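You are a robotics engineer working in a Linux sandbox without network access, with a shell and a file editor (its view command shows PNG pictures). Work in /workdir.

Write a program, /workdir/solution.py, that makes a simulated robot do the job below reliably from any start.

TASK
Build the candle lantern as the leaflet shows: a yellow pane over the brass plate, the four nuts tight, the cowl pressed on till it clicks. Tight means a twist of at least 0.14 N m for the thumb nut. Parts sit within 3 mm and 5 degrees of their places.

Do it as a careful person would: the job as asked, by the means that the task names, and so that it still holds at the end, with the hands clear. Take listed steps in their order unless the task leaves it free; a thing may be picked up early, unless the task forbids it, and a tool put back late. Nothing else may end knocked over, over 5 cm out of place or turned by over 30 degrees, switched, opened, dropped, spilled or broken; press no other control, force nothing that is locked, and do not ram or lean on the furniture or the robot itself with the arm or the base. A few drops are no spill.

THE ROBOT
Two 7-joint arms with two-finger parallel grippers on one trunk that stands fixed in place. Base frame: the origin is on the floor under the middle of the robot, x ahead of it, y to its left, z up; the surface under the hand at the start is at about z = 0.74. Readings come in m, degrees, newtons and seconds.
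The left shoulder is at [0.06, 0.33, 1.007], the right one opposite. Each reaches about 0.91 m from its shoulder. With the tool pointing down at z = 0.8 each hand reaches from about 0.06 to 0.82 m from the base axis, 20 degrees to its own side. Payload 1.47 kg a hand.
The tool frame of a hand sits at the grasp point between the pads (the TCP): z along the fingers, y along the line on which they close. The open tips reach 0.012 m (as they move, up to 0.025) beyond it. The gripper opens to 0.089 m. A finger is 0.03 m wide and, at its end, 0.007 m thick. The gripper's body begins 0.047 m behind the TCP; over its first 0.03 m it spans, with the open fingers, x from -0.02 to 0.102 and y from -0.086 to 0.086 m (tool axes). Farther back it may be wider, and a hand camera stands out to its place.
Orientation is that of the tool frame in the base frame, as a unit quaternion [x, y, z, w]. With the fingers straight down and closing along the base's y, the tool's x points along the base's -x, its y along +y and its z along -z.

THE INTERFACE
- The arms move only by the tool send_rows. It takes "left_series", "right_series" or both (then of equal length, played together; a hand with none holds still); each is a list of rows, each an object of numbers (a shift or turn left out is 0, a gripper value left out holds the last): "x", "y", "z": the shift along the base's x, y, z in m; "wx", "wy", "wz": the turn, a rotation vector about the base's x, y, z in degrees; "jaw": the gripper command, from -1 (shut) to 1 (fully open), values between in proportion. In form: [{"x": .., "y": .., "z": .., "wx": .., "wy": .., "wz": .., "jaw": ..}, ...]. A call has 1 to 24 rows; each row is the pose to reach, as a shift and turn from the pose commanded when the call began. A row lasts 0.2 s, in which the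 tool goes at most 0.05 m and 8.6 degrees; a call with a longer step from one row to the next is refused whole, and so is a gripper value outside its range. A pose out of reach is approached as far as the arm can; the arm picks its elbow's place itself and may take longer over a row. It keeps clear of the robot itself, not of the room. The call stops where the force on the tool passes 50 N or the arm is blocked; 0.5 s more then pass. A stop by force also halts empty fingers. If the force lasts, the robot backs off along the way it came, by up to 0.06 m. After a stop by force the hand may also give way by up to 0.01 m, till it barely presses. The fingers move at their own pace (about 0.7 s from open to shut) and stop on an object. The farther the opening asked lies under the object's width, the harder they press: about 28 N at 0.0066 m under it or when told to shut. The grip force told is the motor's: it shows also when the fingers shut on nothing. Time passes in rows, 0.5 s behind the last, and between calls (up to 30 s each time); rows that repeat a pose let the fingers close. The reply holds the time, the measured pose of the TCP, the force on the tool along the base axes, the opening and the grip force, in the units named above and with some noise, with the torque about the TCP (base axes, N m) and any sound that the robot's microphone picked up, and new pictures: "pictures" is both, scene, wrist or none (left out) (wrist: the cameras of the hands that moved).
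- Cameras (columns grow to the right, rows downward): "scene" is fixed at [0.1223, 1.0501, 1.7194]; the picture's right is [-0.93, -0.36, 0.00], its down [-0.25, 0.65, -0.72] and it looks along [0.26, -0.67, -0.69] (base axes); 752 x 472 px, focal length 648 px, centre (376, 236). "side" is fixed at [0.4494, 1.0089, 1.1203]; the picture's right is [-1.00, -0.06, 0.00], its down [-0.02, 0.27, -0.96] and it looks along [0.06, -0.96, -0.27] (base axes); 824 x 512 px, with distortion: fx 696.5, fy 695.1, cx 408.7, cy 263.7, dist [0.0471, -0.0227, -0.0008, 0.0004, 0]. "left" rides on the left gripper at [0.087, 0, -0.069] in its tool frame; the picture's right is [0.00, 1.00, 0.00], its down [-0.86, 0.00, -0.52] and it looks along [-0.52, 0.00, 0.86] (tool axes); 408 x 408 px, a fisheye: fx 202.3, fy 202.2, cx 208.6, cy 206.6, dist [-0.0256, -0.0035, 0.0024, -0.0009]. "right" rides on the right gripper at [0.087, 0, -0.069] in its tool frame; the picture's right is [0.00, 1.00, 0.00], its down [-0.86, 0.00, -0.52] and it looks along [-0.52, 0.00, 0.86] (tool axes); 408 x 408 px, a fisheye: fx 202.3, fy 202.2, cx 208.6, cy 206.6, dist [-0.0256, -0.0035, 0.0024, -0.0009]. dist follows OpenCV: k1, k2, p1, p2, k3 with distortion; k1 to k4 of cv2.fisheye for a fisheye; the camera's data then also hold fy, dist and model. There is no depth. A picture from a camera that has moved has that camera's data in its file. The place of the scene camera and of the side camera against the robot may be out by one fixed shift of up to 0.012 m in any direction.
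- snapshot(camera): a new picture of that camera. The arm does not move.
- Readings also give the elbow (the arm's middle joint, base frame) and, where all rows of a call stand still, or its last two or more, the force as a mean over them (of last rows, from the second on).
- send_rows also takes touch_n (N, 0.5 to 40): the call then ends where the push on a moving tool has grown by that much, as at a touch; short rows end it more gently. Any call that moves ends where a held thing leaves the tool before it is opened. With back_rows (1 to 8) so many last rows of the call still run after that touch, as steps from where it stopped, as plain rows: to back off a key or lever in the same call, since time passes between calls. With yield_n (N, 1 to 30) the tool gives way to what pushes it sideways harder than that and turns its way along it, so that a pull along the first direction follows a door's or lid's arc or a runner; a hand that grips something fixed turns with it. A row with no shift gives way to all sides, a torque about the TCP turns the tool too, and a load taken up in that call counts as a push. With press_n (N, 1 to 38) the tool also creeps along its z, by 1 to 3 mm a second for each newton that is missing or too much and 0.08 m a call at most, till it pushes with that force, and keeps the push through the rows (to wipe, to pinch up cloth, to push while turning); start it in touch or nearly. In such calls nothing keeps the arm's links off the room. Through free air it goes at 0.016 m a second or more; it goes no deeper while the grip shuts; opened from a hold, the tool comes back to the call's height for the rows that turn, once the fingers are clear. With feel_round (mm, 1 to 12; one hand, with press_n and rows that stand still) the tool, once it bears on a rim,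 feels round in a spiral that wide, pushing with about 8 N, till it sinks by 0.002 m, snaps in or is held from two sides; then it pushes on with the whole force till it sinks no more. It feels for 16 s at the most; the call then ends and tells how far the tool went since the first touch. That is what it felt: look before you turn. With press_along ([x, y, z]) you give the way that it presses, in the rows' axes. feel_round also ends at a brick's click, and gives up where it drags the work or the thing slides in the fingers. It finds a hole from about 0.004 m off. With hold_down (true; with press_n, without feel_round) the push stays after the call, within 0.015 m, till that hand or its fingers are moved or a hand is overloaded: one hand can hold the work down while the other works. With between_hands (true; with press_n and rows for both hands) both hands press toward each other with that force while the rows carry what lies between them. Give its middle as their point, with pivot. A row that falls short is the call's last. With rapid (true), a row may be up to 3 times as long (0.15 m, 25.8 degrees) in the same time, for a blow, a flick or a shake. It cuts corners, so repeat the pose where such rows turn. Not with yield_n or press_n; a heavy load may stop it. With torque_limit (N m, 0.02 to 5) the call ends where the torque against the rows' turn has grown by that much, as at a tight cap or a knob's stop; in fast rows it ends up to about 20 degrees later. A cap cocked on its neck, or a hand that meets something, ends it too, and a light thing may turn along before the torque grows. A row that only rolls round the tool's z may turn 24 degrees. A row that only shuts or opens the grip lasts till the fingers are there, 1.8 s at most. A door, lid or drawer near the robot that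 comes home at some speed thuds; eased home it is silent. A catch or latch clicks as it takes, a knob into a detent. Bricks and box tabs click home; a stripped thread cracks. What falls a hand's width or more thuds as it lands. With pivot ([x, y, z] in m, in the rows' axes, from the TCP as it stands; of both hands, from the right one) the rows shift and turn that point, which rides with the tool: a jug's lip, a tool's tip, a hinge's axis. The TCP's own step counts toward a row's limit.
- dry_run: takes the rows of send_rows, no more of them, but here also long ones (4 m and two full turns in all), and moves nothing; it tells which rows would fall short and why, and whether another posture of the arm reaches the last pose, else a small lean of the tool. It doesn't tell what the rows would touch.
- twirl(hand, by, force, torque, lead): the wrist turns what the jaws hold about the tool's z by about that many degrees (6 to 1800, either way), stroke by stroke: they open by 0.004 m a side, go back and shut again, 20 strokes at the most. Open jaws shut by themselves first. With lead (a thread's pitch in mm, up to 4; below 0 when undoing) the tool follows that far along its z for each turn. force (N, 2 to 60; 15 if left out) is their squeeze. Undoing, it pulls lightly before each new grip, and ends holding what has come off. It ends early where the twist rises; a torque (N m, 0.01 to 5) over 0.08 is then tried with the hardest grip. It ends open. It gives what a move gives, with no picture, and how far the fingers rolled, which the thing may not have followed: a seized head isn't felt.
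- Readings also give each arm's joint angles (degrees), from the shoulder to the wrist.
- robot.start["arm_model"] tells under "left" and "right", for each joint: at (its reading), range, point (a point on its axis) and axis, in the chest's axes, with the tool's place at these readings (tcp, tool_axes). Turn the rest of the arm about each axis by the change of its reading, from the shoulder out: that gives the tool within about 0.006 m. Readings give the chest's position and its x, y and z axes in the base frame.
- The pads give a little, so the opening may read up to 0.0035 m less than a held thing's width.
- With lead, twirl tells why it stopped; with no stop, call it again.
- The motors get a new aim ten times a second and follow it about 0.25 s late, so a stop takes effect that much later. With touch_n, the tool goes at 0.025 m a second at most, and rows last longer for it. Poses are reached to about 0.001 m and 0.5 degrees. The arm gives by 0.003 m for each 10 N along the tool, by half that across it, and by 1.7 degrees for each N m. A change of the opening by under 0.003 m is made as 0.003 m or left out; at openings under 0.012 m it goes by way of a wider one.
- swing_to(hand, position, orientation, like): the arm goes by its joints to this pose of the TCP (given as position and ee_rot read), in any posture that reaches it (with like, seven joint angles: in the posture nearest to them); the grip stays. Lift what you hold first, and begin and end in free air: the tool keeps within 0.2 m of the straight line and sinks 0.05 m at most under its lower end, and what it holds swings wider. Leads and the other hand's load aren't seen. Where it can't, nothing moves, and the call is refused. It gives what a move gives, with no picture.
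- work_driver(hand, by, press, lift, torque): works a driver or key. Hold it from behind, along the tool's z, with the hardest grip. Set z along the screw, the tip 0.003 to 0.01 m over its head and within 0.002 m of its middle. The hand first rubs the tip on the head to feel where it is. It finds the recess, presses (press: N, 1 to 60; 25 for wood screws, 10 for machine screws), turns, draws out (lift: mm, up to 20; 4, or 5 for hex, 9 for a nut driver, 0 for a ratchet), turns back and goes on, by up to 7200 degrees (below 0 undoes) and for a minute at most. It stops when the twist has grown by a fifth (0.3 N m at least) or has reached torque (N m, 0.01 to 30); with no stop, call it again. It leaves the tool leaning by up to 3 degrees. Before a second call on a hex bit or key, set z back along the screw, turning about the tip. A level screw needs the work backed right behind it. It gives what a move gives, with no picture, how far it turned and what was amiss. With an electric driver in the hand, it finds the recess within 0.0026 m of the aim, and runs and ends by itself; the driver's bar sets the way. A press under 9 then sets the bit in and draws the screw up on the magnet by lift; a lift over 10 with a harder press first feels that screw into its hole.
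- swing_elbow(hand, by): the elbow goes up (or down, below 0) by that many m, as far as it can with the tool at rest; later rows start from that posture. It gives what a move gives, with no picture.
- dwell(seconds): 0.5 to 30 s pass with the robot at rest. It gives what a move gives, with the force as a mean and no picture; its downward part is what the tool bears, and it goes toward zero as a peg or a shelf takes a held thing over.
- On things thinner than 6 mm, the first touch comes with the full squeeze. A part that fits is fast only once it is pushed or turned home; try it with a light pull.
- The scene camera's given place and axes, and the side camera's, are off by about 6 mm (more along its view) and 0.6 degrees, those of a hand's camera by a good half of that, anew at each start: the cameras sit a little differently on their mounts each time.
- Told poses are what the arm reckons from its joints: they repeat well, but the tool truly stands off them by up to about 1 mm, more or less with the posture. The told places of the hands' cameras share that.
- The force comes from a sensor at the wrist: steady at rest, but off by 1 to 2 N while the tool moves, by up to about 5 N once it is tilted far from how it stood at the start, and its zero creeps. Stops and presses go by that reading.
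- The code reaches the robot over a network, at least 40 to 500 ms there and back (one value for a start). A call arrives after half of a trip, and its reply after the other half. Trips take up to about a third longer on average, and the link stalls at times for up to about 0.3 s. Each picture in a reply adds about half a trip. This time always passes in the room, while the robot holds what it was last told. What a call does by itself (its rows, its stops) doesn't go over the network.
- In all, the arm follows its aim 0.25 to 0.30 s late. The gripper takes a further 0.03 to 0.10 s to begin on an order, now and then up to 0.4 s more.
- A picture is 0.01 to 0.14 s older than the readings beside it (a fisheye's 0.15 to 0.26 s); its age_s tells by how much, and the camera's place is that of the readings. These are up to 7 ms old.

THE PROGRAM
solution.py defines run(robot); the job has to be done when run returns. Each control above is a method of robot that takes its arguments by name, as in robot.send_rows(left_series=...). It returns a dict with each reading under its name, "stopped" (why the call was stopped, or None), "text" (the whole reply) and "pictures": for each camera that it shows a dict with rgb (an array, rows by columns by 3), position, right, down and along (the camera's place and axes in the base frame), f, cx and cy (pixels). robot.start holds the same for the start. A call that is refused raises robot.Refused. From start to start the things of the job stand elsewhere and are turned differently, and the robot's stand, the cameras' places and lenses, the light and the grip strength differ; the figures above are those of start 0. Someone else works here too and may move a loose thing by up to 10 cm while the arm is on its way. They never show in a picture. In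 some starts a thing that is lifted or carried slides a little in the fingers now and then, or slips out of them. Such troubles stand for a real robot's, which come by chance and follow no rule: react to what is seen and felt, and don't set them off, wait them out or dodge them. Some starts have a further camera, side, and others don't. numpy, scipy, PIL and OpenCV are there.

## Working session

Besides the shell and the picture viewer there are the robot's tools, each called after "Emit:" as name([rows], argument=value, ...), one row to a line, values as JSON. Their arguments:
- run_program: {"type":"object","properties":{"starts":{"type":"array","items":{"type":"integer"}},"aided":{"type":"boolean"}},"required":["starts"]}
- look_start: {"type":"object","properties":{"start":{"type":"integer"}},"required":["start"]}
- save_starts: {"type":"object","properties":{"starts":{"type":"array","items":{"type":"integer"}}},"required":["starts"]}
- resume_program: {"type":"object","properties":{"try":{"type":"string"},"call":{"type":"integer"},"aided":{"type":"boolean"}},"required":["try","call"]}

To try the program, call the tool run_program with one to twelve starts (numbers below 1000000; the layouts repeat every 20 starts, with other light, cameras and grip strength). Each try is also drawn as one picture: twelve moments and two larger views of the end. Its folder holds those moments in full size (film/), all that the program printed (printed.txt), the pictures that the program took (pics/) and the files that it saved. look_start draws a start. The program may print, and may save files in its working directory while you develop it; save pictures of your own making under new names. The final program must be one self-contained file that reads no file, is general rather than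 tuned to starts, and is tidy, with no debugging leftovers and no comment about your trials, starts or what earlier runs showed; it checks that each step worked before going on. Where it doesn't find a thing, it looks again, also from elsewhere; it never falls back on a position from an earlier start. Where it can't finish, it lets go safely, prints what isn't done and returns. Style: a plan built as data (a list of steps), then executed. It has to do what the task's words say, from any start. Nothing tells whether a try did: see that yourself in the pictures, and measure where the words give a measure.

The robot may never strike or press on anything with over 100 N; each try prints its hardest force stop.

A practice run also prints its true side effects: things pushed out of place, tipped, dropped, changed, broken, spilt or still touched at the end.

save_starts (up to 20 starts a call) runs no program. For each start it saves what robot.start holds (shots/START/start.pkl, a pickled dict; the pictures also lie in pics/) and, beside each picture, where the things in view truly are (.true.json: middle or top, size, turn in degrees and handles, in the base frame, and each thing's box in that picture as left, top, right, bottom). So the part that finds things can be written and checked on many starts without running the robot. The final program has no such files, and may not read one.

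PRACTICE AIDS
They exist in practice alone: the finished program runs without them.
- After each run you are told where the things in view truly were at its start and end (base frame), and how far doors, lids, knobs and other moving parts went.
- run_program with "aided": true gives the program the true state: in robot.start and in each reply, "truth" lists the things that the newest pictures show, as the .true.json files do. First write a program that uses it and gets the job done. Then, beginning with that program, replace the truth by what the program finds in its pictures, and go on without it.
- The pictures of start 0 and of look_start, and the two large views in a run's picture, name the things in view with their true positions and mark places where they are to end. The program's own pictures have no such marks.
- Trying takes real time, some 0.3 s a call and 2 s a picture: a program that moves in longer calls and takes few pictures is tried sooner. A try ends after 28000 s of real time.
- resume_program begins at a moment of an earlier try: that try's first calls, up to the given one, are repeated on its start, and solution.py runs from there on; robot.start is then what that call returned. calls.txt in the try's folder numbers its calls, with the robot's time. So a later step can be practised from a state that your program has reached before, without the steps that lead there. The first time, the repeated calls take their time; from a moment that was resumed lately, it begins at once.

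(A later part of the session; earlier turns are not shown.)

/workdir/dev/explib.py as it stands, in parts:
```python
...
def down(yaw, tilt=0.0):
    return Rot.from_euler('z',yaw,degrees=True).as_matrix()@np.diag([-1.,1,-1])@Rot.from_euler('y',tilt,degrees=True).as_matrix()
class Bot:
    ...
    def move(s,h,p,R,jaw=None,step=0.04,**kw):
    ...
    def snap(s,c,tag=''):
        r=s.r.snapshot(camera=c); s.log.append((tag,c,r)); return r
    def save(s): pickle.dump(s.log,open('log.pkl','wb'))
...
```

```bash
cd /workdir; ls runs; grep -v -E "^(left_|chest)" runs/003_start0/printed.txt | cut -c1-700
```

```text
002_start0
003_start0
right to [ 0.42 -0.1   0.9 ] err mm [ 3.  7. 10.] deg [ 0.24  0.24 -6.89] None [-30.7, 106.5, 122.9, 122.2, -87.1, 126.1, -175.6] 4.6
t: 4.6
right_position: [0.423, -0.093, 0.91]
right_ee_rot: [-0.663, 0.748, 0.003, 0.0]
right_contact_force: [0.2, -0.4, 0.1]
right_wrist_torque: [0.03, 0.04, -0.02]
right_finger_gap: 0.0888
right_finger_force: 0.0
right_joint angles: [-30.7, 106.5, 122.9, 122.2, -87.1, 126.1, -175.6]
right_elbow: [0.331, -0.4402, 0.951]
right hand out of reach, approached as far as the arm can: row 12 (row 12: joint 7 at its end (1 is at the shoulder); short by 0.012 m and 7.0 degrees)
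right joints allow a turn about the tool's z of: [350.0, 0.0]
hold [423.2 -93.  910.2] [-0.1  0.   0. ] [-0.1  0.   0. ]
x [[0.1, -0.2, 0.2], [0.2, -0.4, -0.1], [1.3, -0.1, -0.3], [1.3, -0.1, -0.3], [1.3, -0.2, -0.3], [1.9, 0.5, 0.5], [0.8, 0.3, -0.5], [1.1, 0.1, -0.4], [1.1, 0.1, -0.4], [1.1, 0.1, -0.4], [0.4, -0.6, -0.3], [0.2, -0.7, -0.5], [0.3, -0.7, -0.4], [0.4, -0.7, -0.4]]
y [[0.0, 0.0, 0.0], [-0.4, 1.2, 0.1], [-0.3, 1.2, 0.1], [-0.3, 1.2, 0.1], [-1.0, 2.2, -0.1], [-0.9, 2.1, -0.2], [-0.9, 2.0, -0.2], [-0.9, 2.0, -0.2], [-0.6, 1.0, 0.1], [-0.6, 1.0, 0.1], [-0.5, 0.9, 0.2], [-0.2, 0.1, 0.0], [-0.2, 0.2, 0.0], [-0.5, -0.5, 0.3]]
z [[0.0, 0.0, 0.0], [-0.2, -0.1, 1.1], [-0.1, -0.1, 1.0], [-0.1, -0.1, 1.0], [-0.1, -0.1, 1.0], [-0.2, 0.1, 1.9], [-0.2, 0.1, 1.9], [0.0, -0.3, 1.0], [0.0, -0.2, 1.1], [0.0, -0.2, 1.1], [0.0, -0.2, 1.1], [-0.1, -0.1, 0.1], [-0.1, 0.0, 0.1], [-0.1, 0.0, 0.1]]
[[-0.6, 0.3, 19.2, -0.663, 0.748, 0.001, -0.002], [-0.5, 0.2, 19.5, -0.663, 0.749, 0.001, -0.002], [-0.3, 0.4, -0.1, -0.663, 0.749, 0.001, -0.001], [-0.4, 0.5, -0.1, -0.663, 0.749, 0.001, -0.002], [-0.2, -0.1, 19.8, -0.663, 0.749, 0.0, -0.001], [-0.2, 0.0, 19.7, -0.663, 0.749, 0.001, -0.002], [0.1, 0.7, -0.9, -0.663, 0.749, 0.001, -0.001], [0.0, 0.8, -0.8, -0.663, 0.749, 0.001, -0.001]]
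right to [ 0.42 -0.1   0.78] err mm [  2.    5.9 126.6] deg [ 0.    0.16 -6.89] None [-29.2, 109.6, 124.5, 122.7, -89.2, 129.1, -175.4] 57.5
jaw 1 0.0888 [0.4223, -0.0941, 0.9023] [-0.2, 0.4, -0.4] None 59.2
    [0.4224, -0.0943, 0.9019] [0.2, 0.0, 0.0]
right to [ 0.42 -0.1   0.78] err mm [  2.1   6.  120.7] deg [-0.08  0.08 -6.97] None [-29.5, 110.3, 124.0, 123.2, -90.1, 129.1, -175.6] 61.4
jaw 0.5 0.0667 [0.4214, -0.0941, 0.8961] [-0.1, 0.0, 0.1] None 63.3
    [0.4215, -0.094, 0.8962] [-0.2, -0.1, 0.1]
right to [ 0.42 -0.1   0.78] err mm [  1.5   6.  115.4] deg [-0.08  0.24 -7.54] None [-29.9, 111.1, 123.4, 123.8, -90.8, 128.8, -175.3] 65.4
jaw 0.1 0.0488 [0.4207, -0.0955, 0.8899] [-0.2, 0.1, 0.2] None 67.4
    [0.4207, -0.0955, 0.89] [-0.2, 0.2, 0.1]
right to [ 0.42 -0.1   0.78] err mm [  1.    5.  107.9] deg [-0.24  0.57 -7.38] None [-30.6, 111.6, 122.4, 124.1, -91.1, 128.5, -175.5] 69.5
jaw -0.2 0.0361 [0.4209, -0.0953, 0.8828] [-0.1, 0.0, 0.0] None 71.5
    [0.4209, -0.0952, 0.8829] [-0.2, -0.2, 0.1]
right to [ 0.42 -0.1   0.78] err mm [ -0.1   4.3 102. ] deg [-0.24  0.57 -7.87] None [-31.7, 111.4, 120.9, 124.8, -91.1, 127.2, -175.1] 73.7
jaw -0.5 0.0221 [0.4197, -0.0953, 0.877] [-0.3, 0.1, 0.0] None 75.6
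    [0.4197, -0.0952, 0.877] [-0.4, 0.1, 0.1]
right to [ 0.42 -0.1   0.78] err mm [ 0.1  3.7 94.9] deg [-0.24  0.57 -8.03] None [-33.1, 111.0, 119.2, 125.4, -91.2, 125.6, -175.5] 77.7
jaw -0.8 0.008 [0.4195, -0.0975, 0.8681] [-0.1, 0.2, 0.0] None 79.8
    [0.4194, -0.0974, 0.8681] [-0.2, 0.0, 0.0]
right to [ 0.42 -0.1   0.78] err mm [-0.7  2.7 86.2] deg [-0.57  1.05 -8.51] None [-34.8, 109.8, 116.9, 125.7, -90.6, 123.5, -175.2] 81.9
jaw -1 0.0 [0.4185, -0.0977, 0.8594] [-0.1, 0.1, -0.1] None 83.9
    [0.4186, -0.0977, 0.8594] [-0.1, 0.1, -0.1]
t: 85.1
right_position: [0.4186, -0.0977, 0.8594]
right_ee_rot: [-0.653, 0.757, 0.003, -0.01]
right_contact_force: [-0.1, 0.1, -0.1]
right_mean force: [-0.06, 0.04, -0.07]
right_wrist_torque: [-0.01, -0.01, 0.01]
right_finger_gap: 0.0
right_finger_force: 22.9
right_joint angles: [-35.5, 110.4, 115.8, 126.4, -91.4, 122.9, -175.5]
right_elbow: [0.3181, -0.4558, 0.926]
right joints allow a turn about the tool's z of: [350.0, 0.0]
right to [ 0.42 -0.1   0.9 ] err mm [ -1.2   1.3 -40.8] deg [-0.57  1.05 -8.44] None [-35.7, 110.4, 115.8, 126.4, -91.3, 122.9, -175.6] 86.0
right to [ 0.42 -0.1   0.9 ] err mm [ -1.2   1.4 -40.8] deg [ -1.3    0.39 -98.43] None [-35.7, 110.4, 115.8, 126.4, -91.3, 122.9, -175.6] 86.9
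right to [ 0.42 -0.1   0.9 ] err mm [-0.1 -0.2  1. ] deg [ 0.41 -0.08 -0.32] None [-42.1, 90.2, 111.9, 125.1, -77.1, 107.4, -4.7] 91.9
right to [ 0.42 -0.1   0.9 ] err mm [ 0.7 -0.1  0.2] deg [ 0.1  -0.06  0.1 ] None [-41.1, 92.1, 112.7, 124.8, -78.4, 109.6, -34.8] 93.4
right to [ 0.42 -0.1   0.9 ] err mm [-1.   0.3 -0.5] deg [-0.11  0.23 -0.11] None [-44.6, 82.6, 108.6, 125.3, -72.8, 100.7, 83.7] 97.3
right to [ 0.42 -0.1   0.9 ] err mm [ 0.4  0.1 -0.2] deg [-0.16 -0.32  0.32] None [-47.8, 72.7, 105.2, 126.0, -67.5, 91.7, 170.6] 100.3
right to [ 0.42 -0.1   0.9 ] err mm [ 0.2 -0.2 -0.3] deg [-0.12 -0.12 38.64] None [-124.0, 3.4, 156.7, 132.3, -1.8, 50.7, 175.3] 102.8
right to [ 0.42 -0.1   0.9 ] err mm [ 0.3 -0.5 -0.4] deg [-0.02 -0.12 57.56] None [-137.7, 3.2, 170.3, 132.3, -0.8, 50.8, 175.5] 103.7
{'stopped': None, 'text': 'right hand would fall short: row 2 (row 2: the arm is stretched; short by 0.088 m and 0.0 degrees; no clear posture reaches the last pose from here)', 'right hand would fall short': 'row 2 (row 2: the arm is stretched; short by 0.088 m and 0.0 degrees; no clear posture reaches the last pose from here)', 'pictures': {}}
t: 107.1
right_position: [0.5006, 0.0002, 1.0004]
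right_ee_rot: [0.996, -0.087, -0.001, 0.0]
right_contact_force: [-0.2, -0.1, -0.1]
right_wrist_torque: [0.0, -0.05, 0.0]
right_finger_gap: 0.0
right_finger_force: 22.2
right_joint angles: [-12.8, 25.9, 61.9, 92.1, -23.4, 76.3, 62.4]
right_elbow: [0.2171, -0.318, 1.2601]
```

```bash
cd /workdir; cat dev/explib.py > solution.py; cat >> solution.py <<'E'
def run(robot):
    b=Bot(robot); h='right'
    np.set_printoptions(suppress=True,linewidth=200)
    b.move(h,[0.42,-0.1,0.9],down(-120))
    def rel(rows,**kw):
        b.st=robot.send_rows(right_series=rows,**kw); return np.array(b.st[h+'_position'])*1000
    p0=rel([{}]); print('hold',p0, rel([{}])-p0, rel([{},{},{}])-p0)
    for ax in 'xyz':
        p0=rel([{}]); out=[]; c=0
        for s in [1]*10+[-1]*12:
            c+=s*.2
            out.append([round(c,1)]+np.round(rel([{ax:s*0.0002}])-p0,1).tolist())
        print(ax,out)
    rng=np.random.default_rng(0)
    p0=rel([{}]); c=np.zeros(3)
    for i in range(12):
        d=rng.uniform(-1,1,2); 
        p=rel([dict(z=0.005,x=(d[0]-c[0])/1000,y=(d[1]-c[1])/1000),dict(x=(d[0]-c[0])/1000,y=(d[1]-c[1])/1000)]); c[:2]=d
        print('updown',c.round(2),(p-p0-c).round(2),b.st[h+'_ee_rot'], (rel([{}]*3)-p0-c).round(2))
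    for i in range(12):
        p=rel([dict(z=-0.002)]); c[2]-=2
        print('down',c.round(2),(p-p0-c).round(2),b.st[h+'_ee_rot'],b.st[h+'_joint angles'])
    for jaw in (1,0.5,0.1,-0.2,-0.5,-0.8,-1):
        b.move(h,[0.42,-0.1,0.775],down(-120))
        rel([{'jaw':jaw}])
        rel([{'z':-0.035}],touch_n=3)
        print('jaw',jaw,b.st[h+'_finger_gap'],b.st[h+'_position'],b.st[h+'_contact_force'],b.st['stopped'],b.st['t'])
        rel([{},{},{}]); print('   ',b.st[h+'_position'],b.st[h+'_contact_force'])
    b.move(h,[0.42,-0.1,0.9],down(-120))
    for yaw in (-180,-240,-280,-180,-90,-30,0):
        b.move(h,[0.42,-0.1,0.9],down(yaw))
    b.move('left',[0.35,0.55,1.1],down(-30))
    b.move(h,[0.42,0.1,1.0],down(-90))
    b.move(h,[0.5,0.2,1.0],down(-90))
    for jaw in (1,0,-0.5,-1):
        rel([{'jaw':jaw}]); b.snap('side','g'); b.snap('right','g')
    b.move(h,[0.5,0.2,1.0],down(0)); b.snap('side','g')
    rel([{'jaw':1}]); b.snap('side','g')
    b.save()
E
```

```text
(no output)
```

Emit:
run_program(starts=[0])

```text
start 0: the program ran to its end; ended at 175 s after 165 calls; force stops 0; side effects: none; picture: runs/004_start0/film.png
truly, at the start (base frame, m): lantern base middle [0.506, 0.211, 0.802], turned -80.0 degrees; candle dish middle [0.318, 0.106, 0.748], turned 151.0 degrees; stub candle middle [0.363, 0.032, 0.762], turned 137.0 degrees; grooved post middle [0.336, 0.442, 0.795], turned -72.0 degrees; yellow pane middle [0.452, 0.389, 0.791], turned -94.0 degrees; grooved post middle [0.352, 0.395, 0.795], turned 108.0 degrees; teal pane middle [0.487, 0.387, 0.791], turned -94.0 degrees; grooved post middle [0.367, 0.347, 0.795], turned 18.0 degrees; yellow pane middle [0.557, 0.382, 0.791], turned -94.0 degrees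; grooved post middle [0.383, 0.3, 0.795], turned -72.0 degrees; teal pane middle [0.522, 0.384, 0.791], turned -94.0 degrees; top frame middle [0.596, -0.027, 0.745], turned -164.0 degrees; copper hood middle [0.346, -0.211, 0.765], turned 93.0 degrees; thumb nut middle [0.564, -0.146, 0.747], turned 83.0 degrees; thumb nut middle [0.56, -0.218, 0.747], turned -64.0 degrees; thumb nut middle [0.451, 0.039, 0.747], turned -175.0 degrees
truly, at the end (base frame, m): lantern base middle [0.506, 0.211, 0.802], turned -80.0 degrees; candle dish middle [0.318, 0.106, 0.748], turned 151.0 degrees; stub candle middle [0.363, 0.032, 0.762], turned 137.0 degrees; grooved post middle [0.336, 0.442, 0.795], turned -72.0 degrees; yellow pane middle [0.452, 0.389, 0.791], turned -94.0 degrees; grooved post middle [0.352, 0.395, 0.795], turned 108.0 degrees; teal pane middle [0.487, 0.387, 0.791], turned -94.0 degrees; grooved post middle [0.367, 0.347, 0.795], turned 18.0 degrees; yellow pane middle [0.557, 0.382, 0.791], turned -94.0 degrees; grooved post middle [0.383, 0.3, 0.795], turned -72.0 degrees; teal pane middle [0.522, 0.384, 0.791], turned -94.0 degrees; top frame middle [0.596, -0.027, 0.745], turned -164.0 degrees; copper hood middle [0.346, -0.211, 0.765], turned 93.0 degrees; thumb nut middle [0.564, -0.146, 0.747], turned 83.0 degrees; thumb nut middle [0.56, -0.218, 0.747], turned -64.0 degrees; thumb nut middle [0.451, 0.039, 0.747], turned -175.0 degrees
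anded pose now lies on the row's line, as far along as the tool got 129.3
    [0.4206, -0.0998, 0.7654] [0.1, 0.3, 0.7]
right to [ 0.42  -0.1    0.775] err mm [-0.4 -0.2 -0.2] deg [-0.1  -0.06  0.  ] None [20.9, 12.8, 11.3, 137.9, -5.3, 29.6, -23.5] 131.4
jaw -0.8 0.008 [0.4196, -0.0997, 0.7652] [0.0, -0.2, 0.1] stopped in row 1 (right hand): the force on the tool changed by as much as was asked; the commanded pose now lies on the row's line, as far along as the tool got 133.9
    [0.4196, -0.0997, 0.7652] [-0.1, 0.1, 0.4]
right to [ 0.42  -0.1    0.775] err mm [-0.8 -0.2 -0.6] deg [-0.1  -0.06  0.  ] None [20.9, 12.8, 11.4, 138.0, -5.4, 29.5, -23.4] 136.1
jaw -1 0.0 [0.4193, -0.1001, 0.7643] [-0.3, -0.4, 1.4] stopped in row 1 (right hand): the force on the tool changed by as much as was asked; the commanded pose now lies on the row's line, as far along as the tool got 138.6
    [0.4193, -0.1001, 0.7643] [-0.2, -0.2, 0.6]
right to [ 0.42 -0.1   0.9 ] err mm [ 0.4 -0.1 -0.1] deg [-0.14 -0.21  0.  ] None [19.5, -3.2, 13.0, 132.3, 0.8, 50.8, -28.0] 141.3
right to [ 0.42 -0.1   0.9 ] err mm [ 0.6 -0.1 -0.3] deg [ 0.23 -0.11 -0.23] None [17.6, -3.3, 14.7, 132.4, 1.2, 50.6, 31.7] 143.6
right to [ 0.42 -0.1   0.9 ] err mm [ 0.3 -0.1  0.3] deg [ 0.08 -0.31  0.1 ] None [15.8, -3.5, 16.7, 132.4, 1.1, 50.7, 91.6] 145.8
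right to [ 0.42 -0.1   0.9 ] err mm [-0.6  0.  -0.6] deg [0.09 0.07 0.02] None [14.5, -3.3, 17.9, 132.3, 1.5, 50.9, 131.3] 147.7
right to [ 0.42 -0.1   0.9 ] err mm [-0.3  0.1  0.6] deg [-0.23  0.11  0.23] None [17.3, -3.2, 15.2, 132.0, 1.0, 51.3, 31.6] 151.0
right to [ 0.42 -0.1   0.9 ] err mm [ 0.2  0.3 -0.2] deg [-0.    0.16 -0.16] None [19.6, -3.0, 12.8, 132.0, 1.0, 51.1, -58.1] 154.0
right to [ 0.42 -0.1   0.9 ] err mm [ 0.  -0.2  0.2] deg [-0.08  0.14  0.2 ] None [21.2, -3.1, 11.2, 132.0, 0.8, 51.2, -118.4] 156.3
right to [ 0.42 -0.1   0.9 ] err mm [-0.5  0.3  0.3] deg [ 0.   -0.11 -0.23] None [22.0, -3.3, 10.5, 132.2, 0.8, 50.9, -147.8] 157.8
left to [0.35 0.55 1.1 ] err mm [ 0.  -0.5  0.2] deg [-0.06 -0.22  0.09] None [-43.7, -22.1, 5.1, 116.8, 2.0, 85.0, 111.0] 160.3
right to [0.42 0.1  1.  ] err mm [ 0.7 -0.7  0.1] deg [-0.16 -0.32  0.16] None [36.4, 17.2, 16.2, 90.3, -5.3, 73.1, -36.6] 163.4
right to [0.5 0.2 1. ] err mm [-5.7 -7.3 -0.8] deg [0.4  0.08 0.08] None [46.5, 55.7, 13.8, 28.1, -11.1, 96.5, -37.1] 165.0
right to [0.5 0.2 1. ] err mm [-5.5 -7.1 -0.7] deg [  0.12   0.24 -67.41] None [47.6, 58.9, 12.9, 22.2, -10.9, 99.3, -60.1] 173.1
```

```bash
cd /workdir; head -40 runs/004_start0/printed.txt | cut -c1-700
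```

```text
right to [ 0.42 -0.1   0.9 ] err mm [-0.2  0.  -0.2] deg [ 0.02 -0.26 -0.16] None [21.2, -3.3, 11.4, 132.4, 0.6, 50.6, -27.6] 3.8
hold [419.8 -99.7 900.1] [0. 0. 0.] [0. 0. 0.]
x [[0.2, 0.0, 0.0, 0.0], [0.4, 0.0, 0.0, 0.0], [0.6, 0.0, 0.0, 0.0], [0.8, 1.6, -0.7, 0.1], [1.0, 1.4, -0.6, -0.1], [1.2, 1.4, -0.6, 0.0], [1.4, 1.4, -0.6, 0.0], [1.6, 1.4, -0.6, 0.0], [1.8, 1.4, -0.6, 0.0], [2.0, 2.4, -0.1, 0.2], [1.8, 2.2, -0.1, 0.0], [1.6, 1.5, -0.6, -0.1], [1.4, 1.6, -0.5, 0.0], [1.2, 1.6, -0.5, 0.0], [1.0, 1.6, -0.5, 0.0], [0.8, 1.6, -0.5, 0.0], [0.6, 1.6, -0.5, 0.0], [0.4, 0.4, -0.9, -0.1], [0.2, 0.5, -0.9, 0.0], [0.0, 0.1, 0.1, -0.1], [-0.2, 0.1, -0.1, -0.2], [-0.4, 0.1, -0.1, -0.2]]
y [[0.2, 0.0, 0.0, 0.0], [0.4, 0.0, 0.0, 0.0], [0.6, 0.0, 0.0, 0.0], [0.8, 0.0, 0.0, 0.0], [1.0, -0.5, 1.1, 0.1], [1.2, -0.5, 0.9, 0.0], [1.4, -0.5, 1.0, 0.0], [1.6, -0.5, 1.0, 0.0], [1.8, -0.5, 0.9, 0.0], [2.0, -0.9, 2.0, 0.2], [1.8, -0.8, 1.9, 0.1], [1.6, -0.3, 0.9, 0.1], [1.4, -0.4, 1.0, 0.1], [1.2, -0.4, 1.0, 0.1], [1.0, -0.4, 1.0, 0.1], [0.8, -0.4, 1.0, 0.1], [0.6, -0.4, 1.0, 0.1], [0.4, 0.0, -0.1, 0.1], [0.2, 0.0, 0.1, 0.1], [0.0, 0.0, 0.1, 0.1], [-0.2, 0.0, 0.1, 0.1], [-0.4, -1.0, -0.3, -0.1]]
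z [[0.2, 0.0, 0.0, 0.0], [0.4, 0.0, 0.0, 0.0], [0.6, -0.1, 0.1, 1.1], [0.8, -0.1, 0.1, 1.1], [1.0, -0.1, 0.1, 1.1], [1.2, 0.0, 0.1, 1.1], [1.4, -0.1, 0.1, 1.1], [1.6, 0.1, 0.0, 2.1], [1.8, 0.0, 0.0, 2.0], [2.0, 0.0, 0.0, 2.0], [1.8, 0.0, 0.0, 2.0], [1.6, 0.0, 0.0, 2.0], [1.4, 0.0, 0.0, 2.0], [1.2, -0.1, -0.1, 0.8], [1.0, -0.1, 0.0, 0.9], [0.8, -0.1, 0.0, 0.9], [0.6, -0.1, 0.0, 0.9], [0.4, -0.1, 0.0, 0.9], [0.2, -0.1, 0.0, 0.9], [0.0, -0.2, -0.2, -0.2], [-0.2, -0.2, -0.2, -0.1], [-0.4, -0.2, -0.2, -0.1]]
updown [ 0.27 -0.46  0.  ] [ 0.73 -0.34  0.7 ] [0.866, 0.5, 0.002, 0.002] [ 0.73 -0.24 -0.5 ]
updown [-0.92 -0.97  0.  ] [ 0.72 -0.23  0.1 ] [0.866, 0.5, 0.002, 0.002] [ 0.82 -0.23 -0.1 ]
updown [0.63 0.83 0.  ] [ 0.57 -0.43 -0.1 ] [0.866, 0.5, 0.002, 0.002] [ 0.77 -0.43  0.1 ]
updown [0.21 0.46 0.  ] [ 0.49 -0.26  0.1 ] [0.866, 0.5, 0.002, 0.002] [ 0.39 -0.26  0.3 ]
updown [0.09 0.87 0.  ] [ 1.01 -0.37  0.4 ] [0.866, 0.5, 0.002, 0.002] [ 1.01 -0.37  0.4 ]
updown [ 0.63 -0.99  0.  ] [ 0.47 -0.71  0.3 ] [0.866, 0.5, 0.002, 0.002] [ 0.37 -0.71  0.2 ]
updown [ 0.71 -0.93  0.  ] [ 0.69 -0.57  0.2 ] [0.866, 0.5, 0.002, 0.002] [ 0.89 -0.67  0.3 ]
updown [ 0.46 -0.65  0.  ] [0.74 0.05 0.2 ] [0.866, 0.5, 0.002, 0.002] [ 0.64 -0.05  0.2 ]
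updown [0.73 0.08 0.  ] [ 0.67 -0.28 -0.1 ] [0.866, 0.5, 0.002, 0.002] [ 0.57 -0.18  0.1 ]
updown [-0.4  -0.15  0.  ] [ 0.9  -0.15  0.1 ] [0.866, 0.5, 0.002, 0.002] [ 0.9  -0.25  0.1 ]
updown [-0.94 -0.75  0.  ] [ 0.54 -0.15 -0.3 ] [0.866, 0.5, 0.002, 0.002] [ 0.54 -0.15 -0.1 ]
updown [0.34 0.29 0.  ] [ 0.36 -0.59  0.  ] [0.866, 0.5, 0.002, 0.002] [ 0.36 -0.59  0.1 ]
down [ 0.34  0.29 -2.  ] [ 0.76 -0.09  0.  ] [0.866, 0.5, 0.002, 0.002] [21.1, -3.2, 11.5, 132.7, 0.6, 50.2, -27.8]
down [ 0.34  0.29 -4.  ] [ 0.66 -0.49 -0.3 ] [0.866, 0.5, 0.002, 0.002] [21.1, -3.0, 11.5, 132.8, 0.5, 49.9, -27.8]
down [ 0.34  0.29 -6.  ] [ 0.76 -0.19 -0.2 ] [0.866, 0.5, 0.002, 0.002] [21.1, -2.8, 11.5, 133.0, 0.5, 49.6, -27.7]
down [ 0.34  0.29 -8.  ] [ 0.66 -0.39 -0.4 ] [0.866, 0.5, 0.002, 0.002] [21.1, -2.6, 11.5, 133.1, 0.4, 49.2, -27.7]
down [  0.34   0.29 -10.  ] [ 0.76 -0.29 -0.5 ] [0.866, 0.5, 0.002, 0.002] [21.1, -2.4, 11.5, 133.3, 0.4, 48.8, -27.7]
down [  0.34   0.29 -12.  ] [ 0.96 -0.29 -0.4 ] [0.866, 0.5, 0.002, 0.002] [21.1, -2.1, 11.5, 133.4, 0.3, 48.5, -27.6]
down [  0.34   0.29 -14.  ] [ 1.06 -0.09 -0.2 ] [0.866, 0.5, 0.002, 0.002] [21.1, -1.9, 11.5, 133.5, 0.2, 48.2, -27.6]
down [  0.34   0.29 -16.  ] [ 1.06 -0.29  0.6 ] [0.866, 0.5, 0.002, 0.002] [21.1, -1.8, 11.5, 133.7, 0.2, 47.9, -27.6]
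down [  0.34   0.29 -18.  ] [ 0.76 -0.49  0.1 ] [0.866, 0.5, 0.002, 0.002] [21.0, -1.6, 11.5, 133.8, 0.2, 47.6, -27.5]
down [  0.34   0.29 -20.  ] [ 0.96 -0.09  0.  ] [0.866, 0.5, 0.002, 0.002] [21.0, -1.4, 11.5, 133.9, 0.1, 47.2, -27.5]
down [  0.34   0.29 -22.  ] [ 1.06 -0.29 -0.4 ] [0.866, 0.5, 0.002, 0.002] [21.0, -1.1, 11.5, 134.1, 0.0, 46.8, -27.4]
down [  0.34   0.29 -24.  ] [ 0.46 -0.69 -0.6 ] [0.866, 0.5, 0.002, 0.002] [21.0, -1.0, 11.6, 134.4, 0.0, 46.4, -27.4]
right to [ 0.42  -0.1    0.775] err mm [0.  0.3 0.2] deg [0.18 0.37 0.  ] None [21.1, 12.9, 11.0, 137.7, -4.2, 29.9, -24.4] 107.7
jaw 1 0.0888 [0.4199, -0.0992, 0.7526] [-0.2, 0.1, 0.3] stopped in row 1 (right hand): the force on the tool changed by as much as was asked; the commanded pose now lies on the row's line, as far along as the tool got 110.5
    [0.42, -0.0992, 0.7526] [-0.3, 0.0, 0.4]
right to [ 0.42  -0.1    0.775] err mm [-0.3 -0.5 -0.7] deg [-0.1  -0.06  0.  ] None [21.3, 12.8, 10.9, 138.0, -5.1, 29.5, -23.7] 112.7
jaw 0.5 0.0667 [0.4202, -0.0998, 0.7594] [-0.3, -0.1, 1.2] stopped in row 1 (right hand): the force on the tool changed by as much as was asked; the commanded pose now lies on the row's line, as far along as the tool got 115.4
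    [0.4202, -0.0998, 0.7594] [0.1, 0.6, 0.7]
right to [ 0.42  -0.1    0.775] err mm [-0.3 -0.9  0.1] deg [-0.1  -0.06  0.  ] None [21.1, 12.7, 11.0, 138.0, -5.1, 29.6, -23.7] 117.5
jaw 0.1 0.0488 [0.4199, -0.1005, 0.7631] [-0.2, -0.2, 0.8] stopped in row 1 (right hand): the force on the tool changed by as much as was asked; the commanded pose now lies on the row's line, as far along as the tool got 120.1
    [0.42, -0.1005, 0.7631] [-0.2, 0.1, 0.2]
right to [ 0.42  -0.1    0.775] err mm [-0.7 -0.1 -0.5] deg [-0.1  -0.06  0.  ] None [21.1, 12.8, 11.1, 138.0, -5.2, 29.5, -23.5] 122.2
jaw -0.2 0.0361 [0.4198, -0.1003, 0.7646] [0.2, 0.0, 1.0] stopped in row 1 (right hand): the force on the tool changed by as much as was asked; the commanded pose now lies on the row's line, as far along as the tool got 124.7
```

```bash
cd /workdir; python3 - <<'E'
import pickle,cv2,numpy as np
L=pickle.load(open('runs/004_start0/log.pkl','rb'))
s=[r['pictures'][c]['rgb'][:,:,::-1] for t,c,r in L if c=='side']
w=[r['pictures'][c]['rgb'][:,:,::-1] for t,c,r in L if c=='right']
top=np.hstack([cv2.resize(i[0:260,280:484],(408,520),interpolation=cv2.INTER_CUBIC) for i in s[:4]])
cv2.imwrite('dev/a.png',np.vstack([top,np.hstack(w)]))
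print([r['pictures'][c]['position'] for t,c,r in L if c=='right'])
E
```

```text
[array([0.4936, 0.2784, 1.069 ]), array([0.4936, 0.2784, 1.069 ]), array([0.4936, 0.2784, 1.069 ]), array([0.4936, 0.2784, 1.069 ])]
```

View /workdir/dev/a.png

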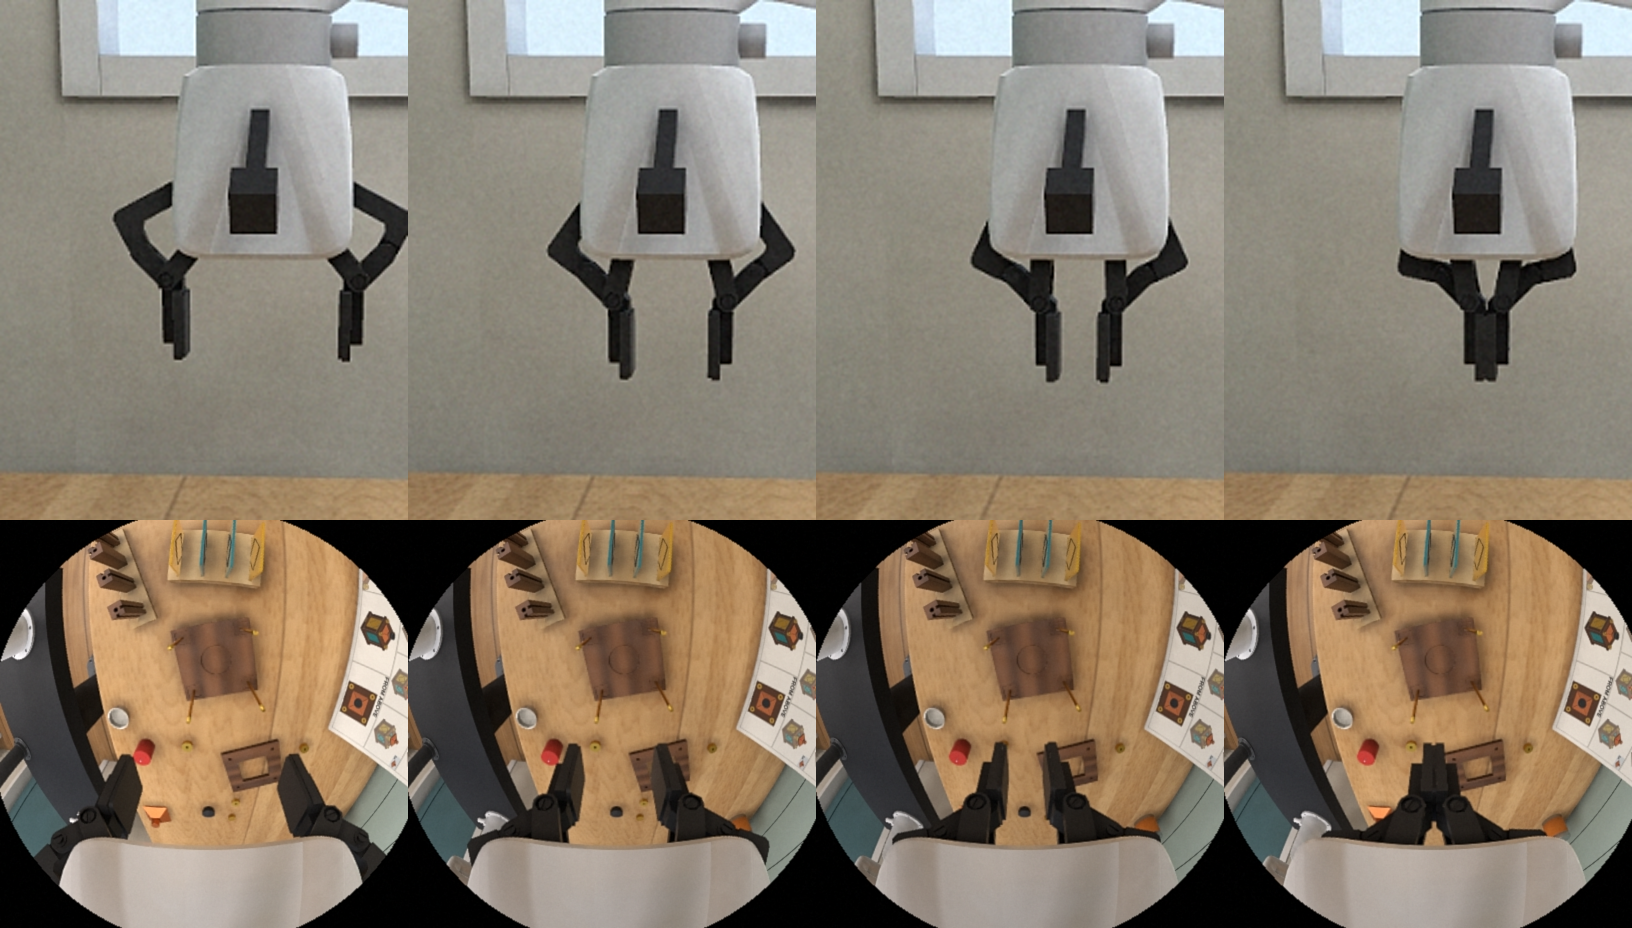

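```bash
cd /workdir; python3 - <<'E'
import pickle,cv2,numpy as np
from scipy.spatial.transform import Rotation as Rot
np.set_printoptions(suppress=True,precision=4,linewidth=200)
M=[];ims=[]
for s in range(20):
    d=pickle.load(open(f'shots/{s}/start.pkl','rb'))
    for h in ('left','right'):
        p=d['pictures'][h]; R=Rot.from_quat(d[h+'_ee_rot']).as_matrix()
        C=np.c_[p['right'],p['down'],p['along']]
        M.append(np.r_[R.T@(p['position']-d[h+'_position']),R.T@C[:,2],R.T@C[:,0],p['f'],p['fy'],p['cx'],p['cy'],p['dist']])
    ims.append(cv2.resize(d['pictures']['left' if s%2 else 'right']['rgb'][:,:,::-1],(360,360),interpolation=cv2.INTER_AREA))
M=np.array(M); print(M.mean(0)); print(M.std(0))
cv2.imwrite('dev/a.png',np.vstack([np.hstack(ims[i*5:i*5+5]) for i in range(4)]))
print([pickle.load(open(f'shots/{s}/start.pkl','rb'))['arm_model']['left']['point'][0] for s in range(4)])
E
```

```text
[  0.0867  -0.0001  -0.069   -0.5171   0.0001   0.8559   0.0002   1.      -0.     202.3    202.2    208.6    206.6     -0.0256  -0.0035   0.0024  -0.0009]
[0.0005 0.0005 0.0003 0.001  0.0008 0.0006 0.001  0.     0.0009 0.     0.     0.     0.     0.     0.     0.     0.    ]
[[0.06, 0.33, 0.0], [0.06, 0.33, 0.0], [0.06, 0.33, 0.0], [0.06, 0.33, 0.0]]
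```

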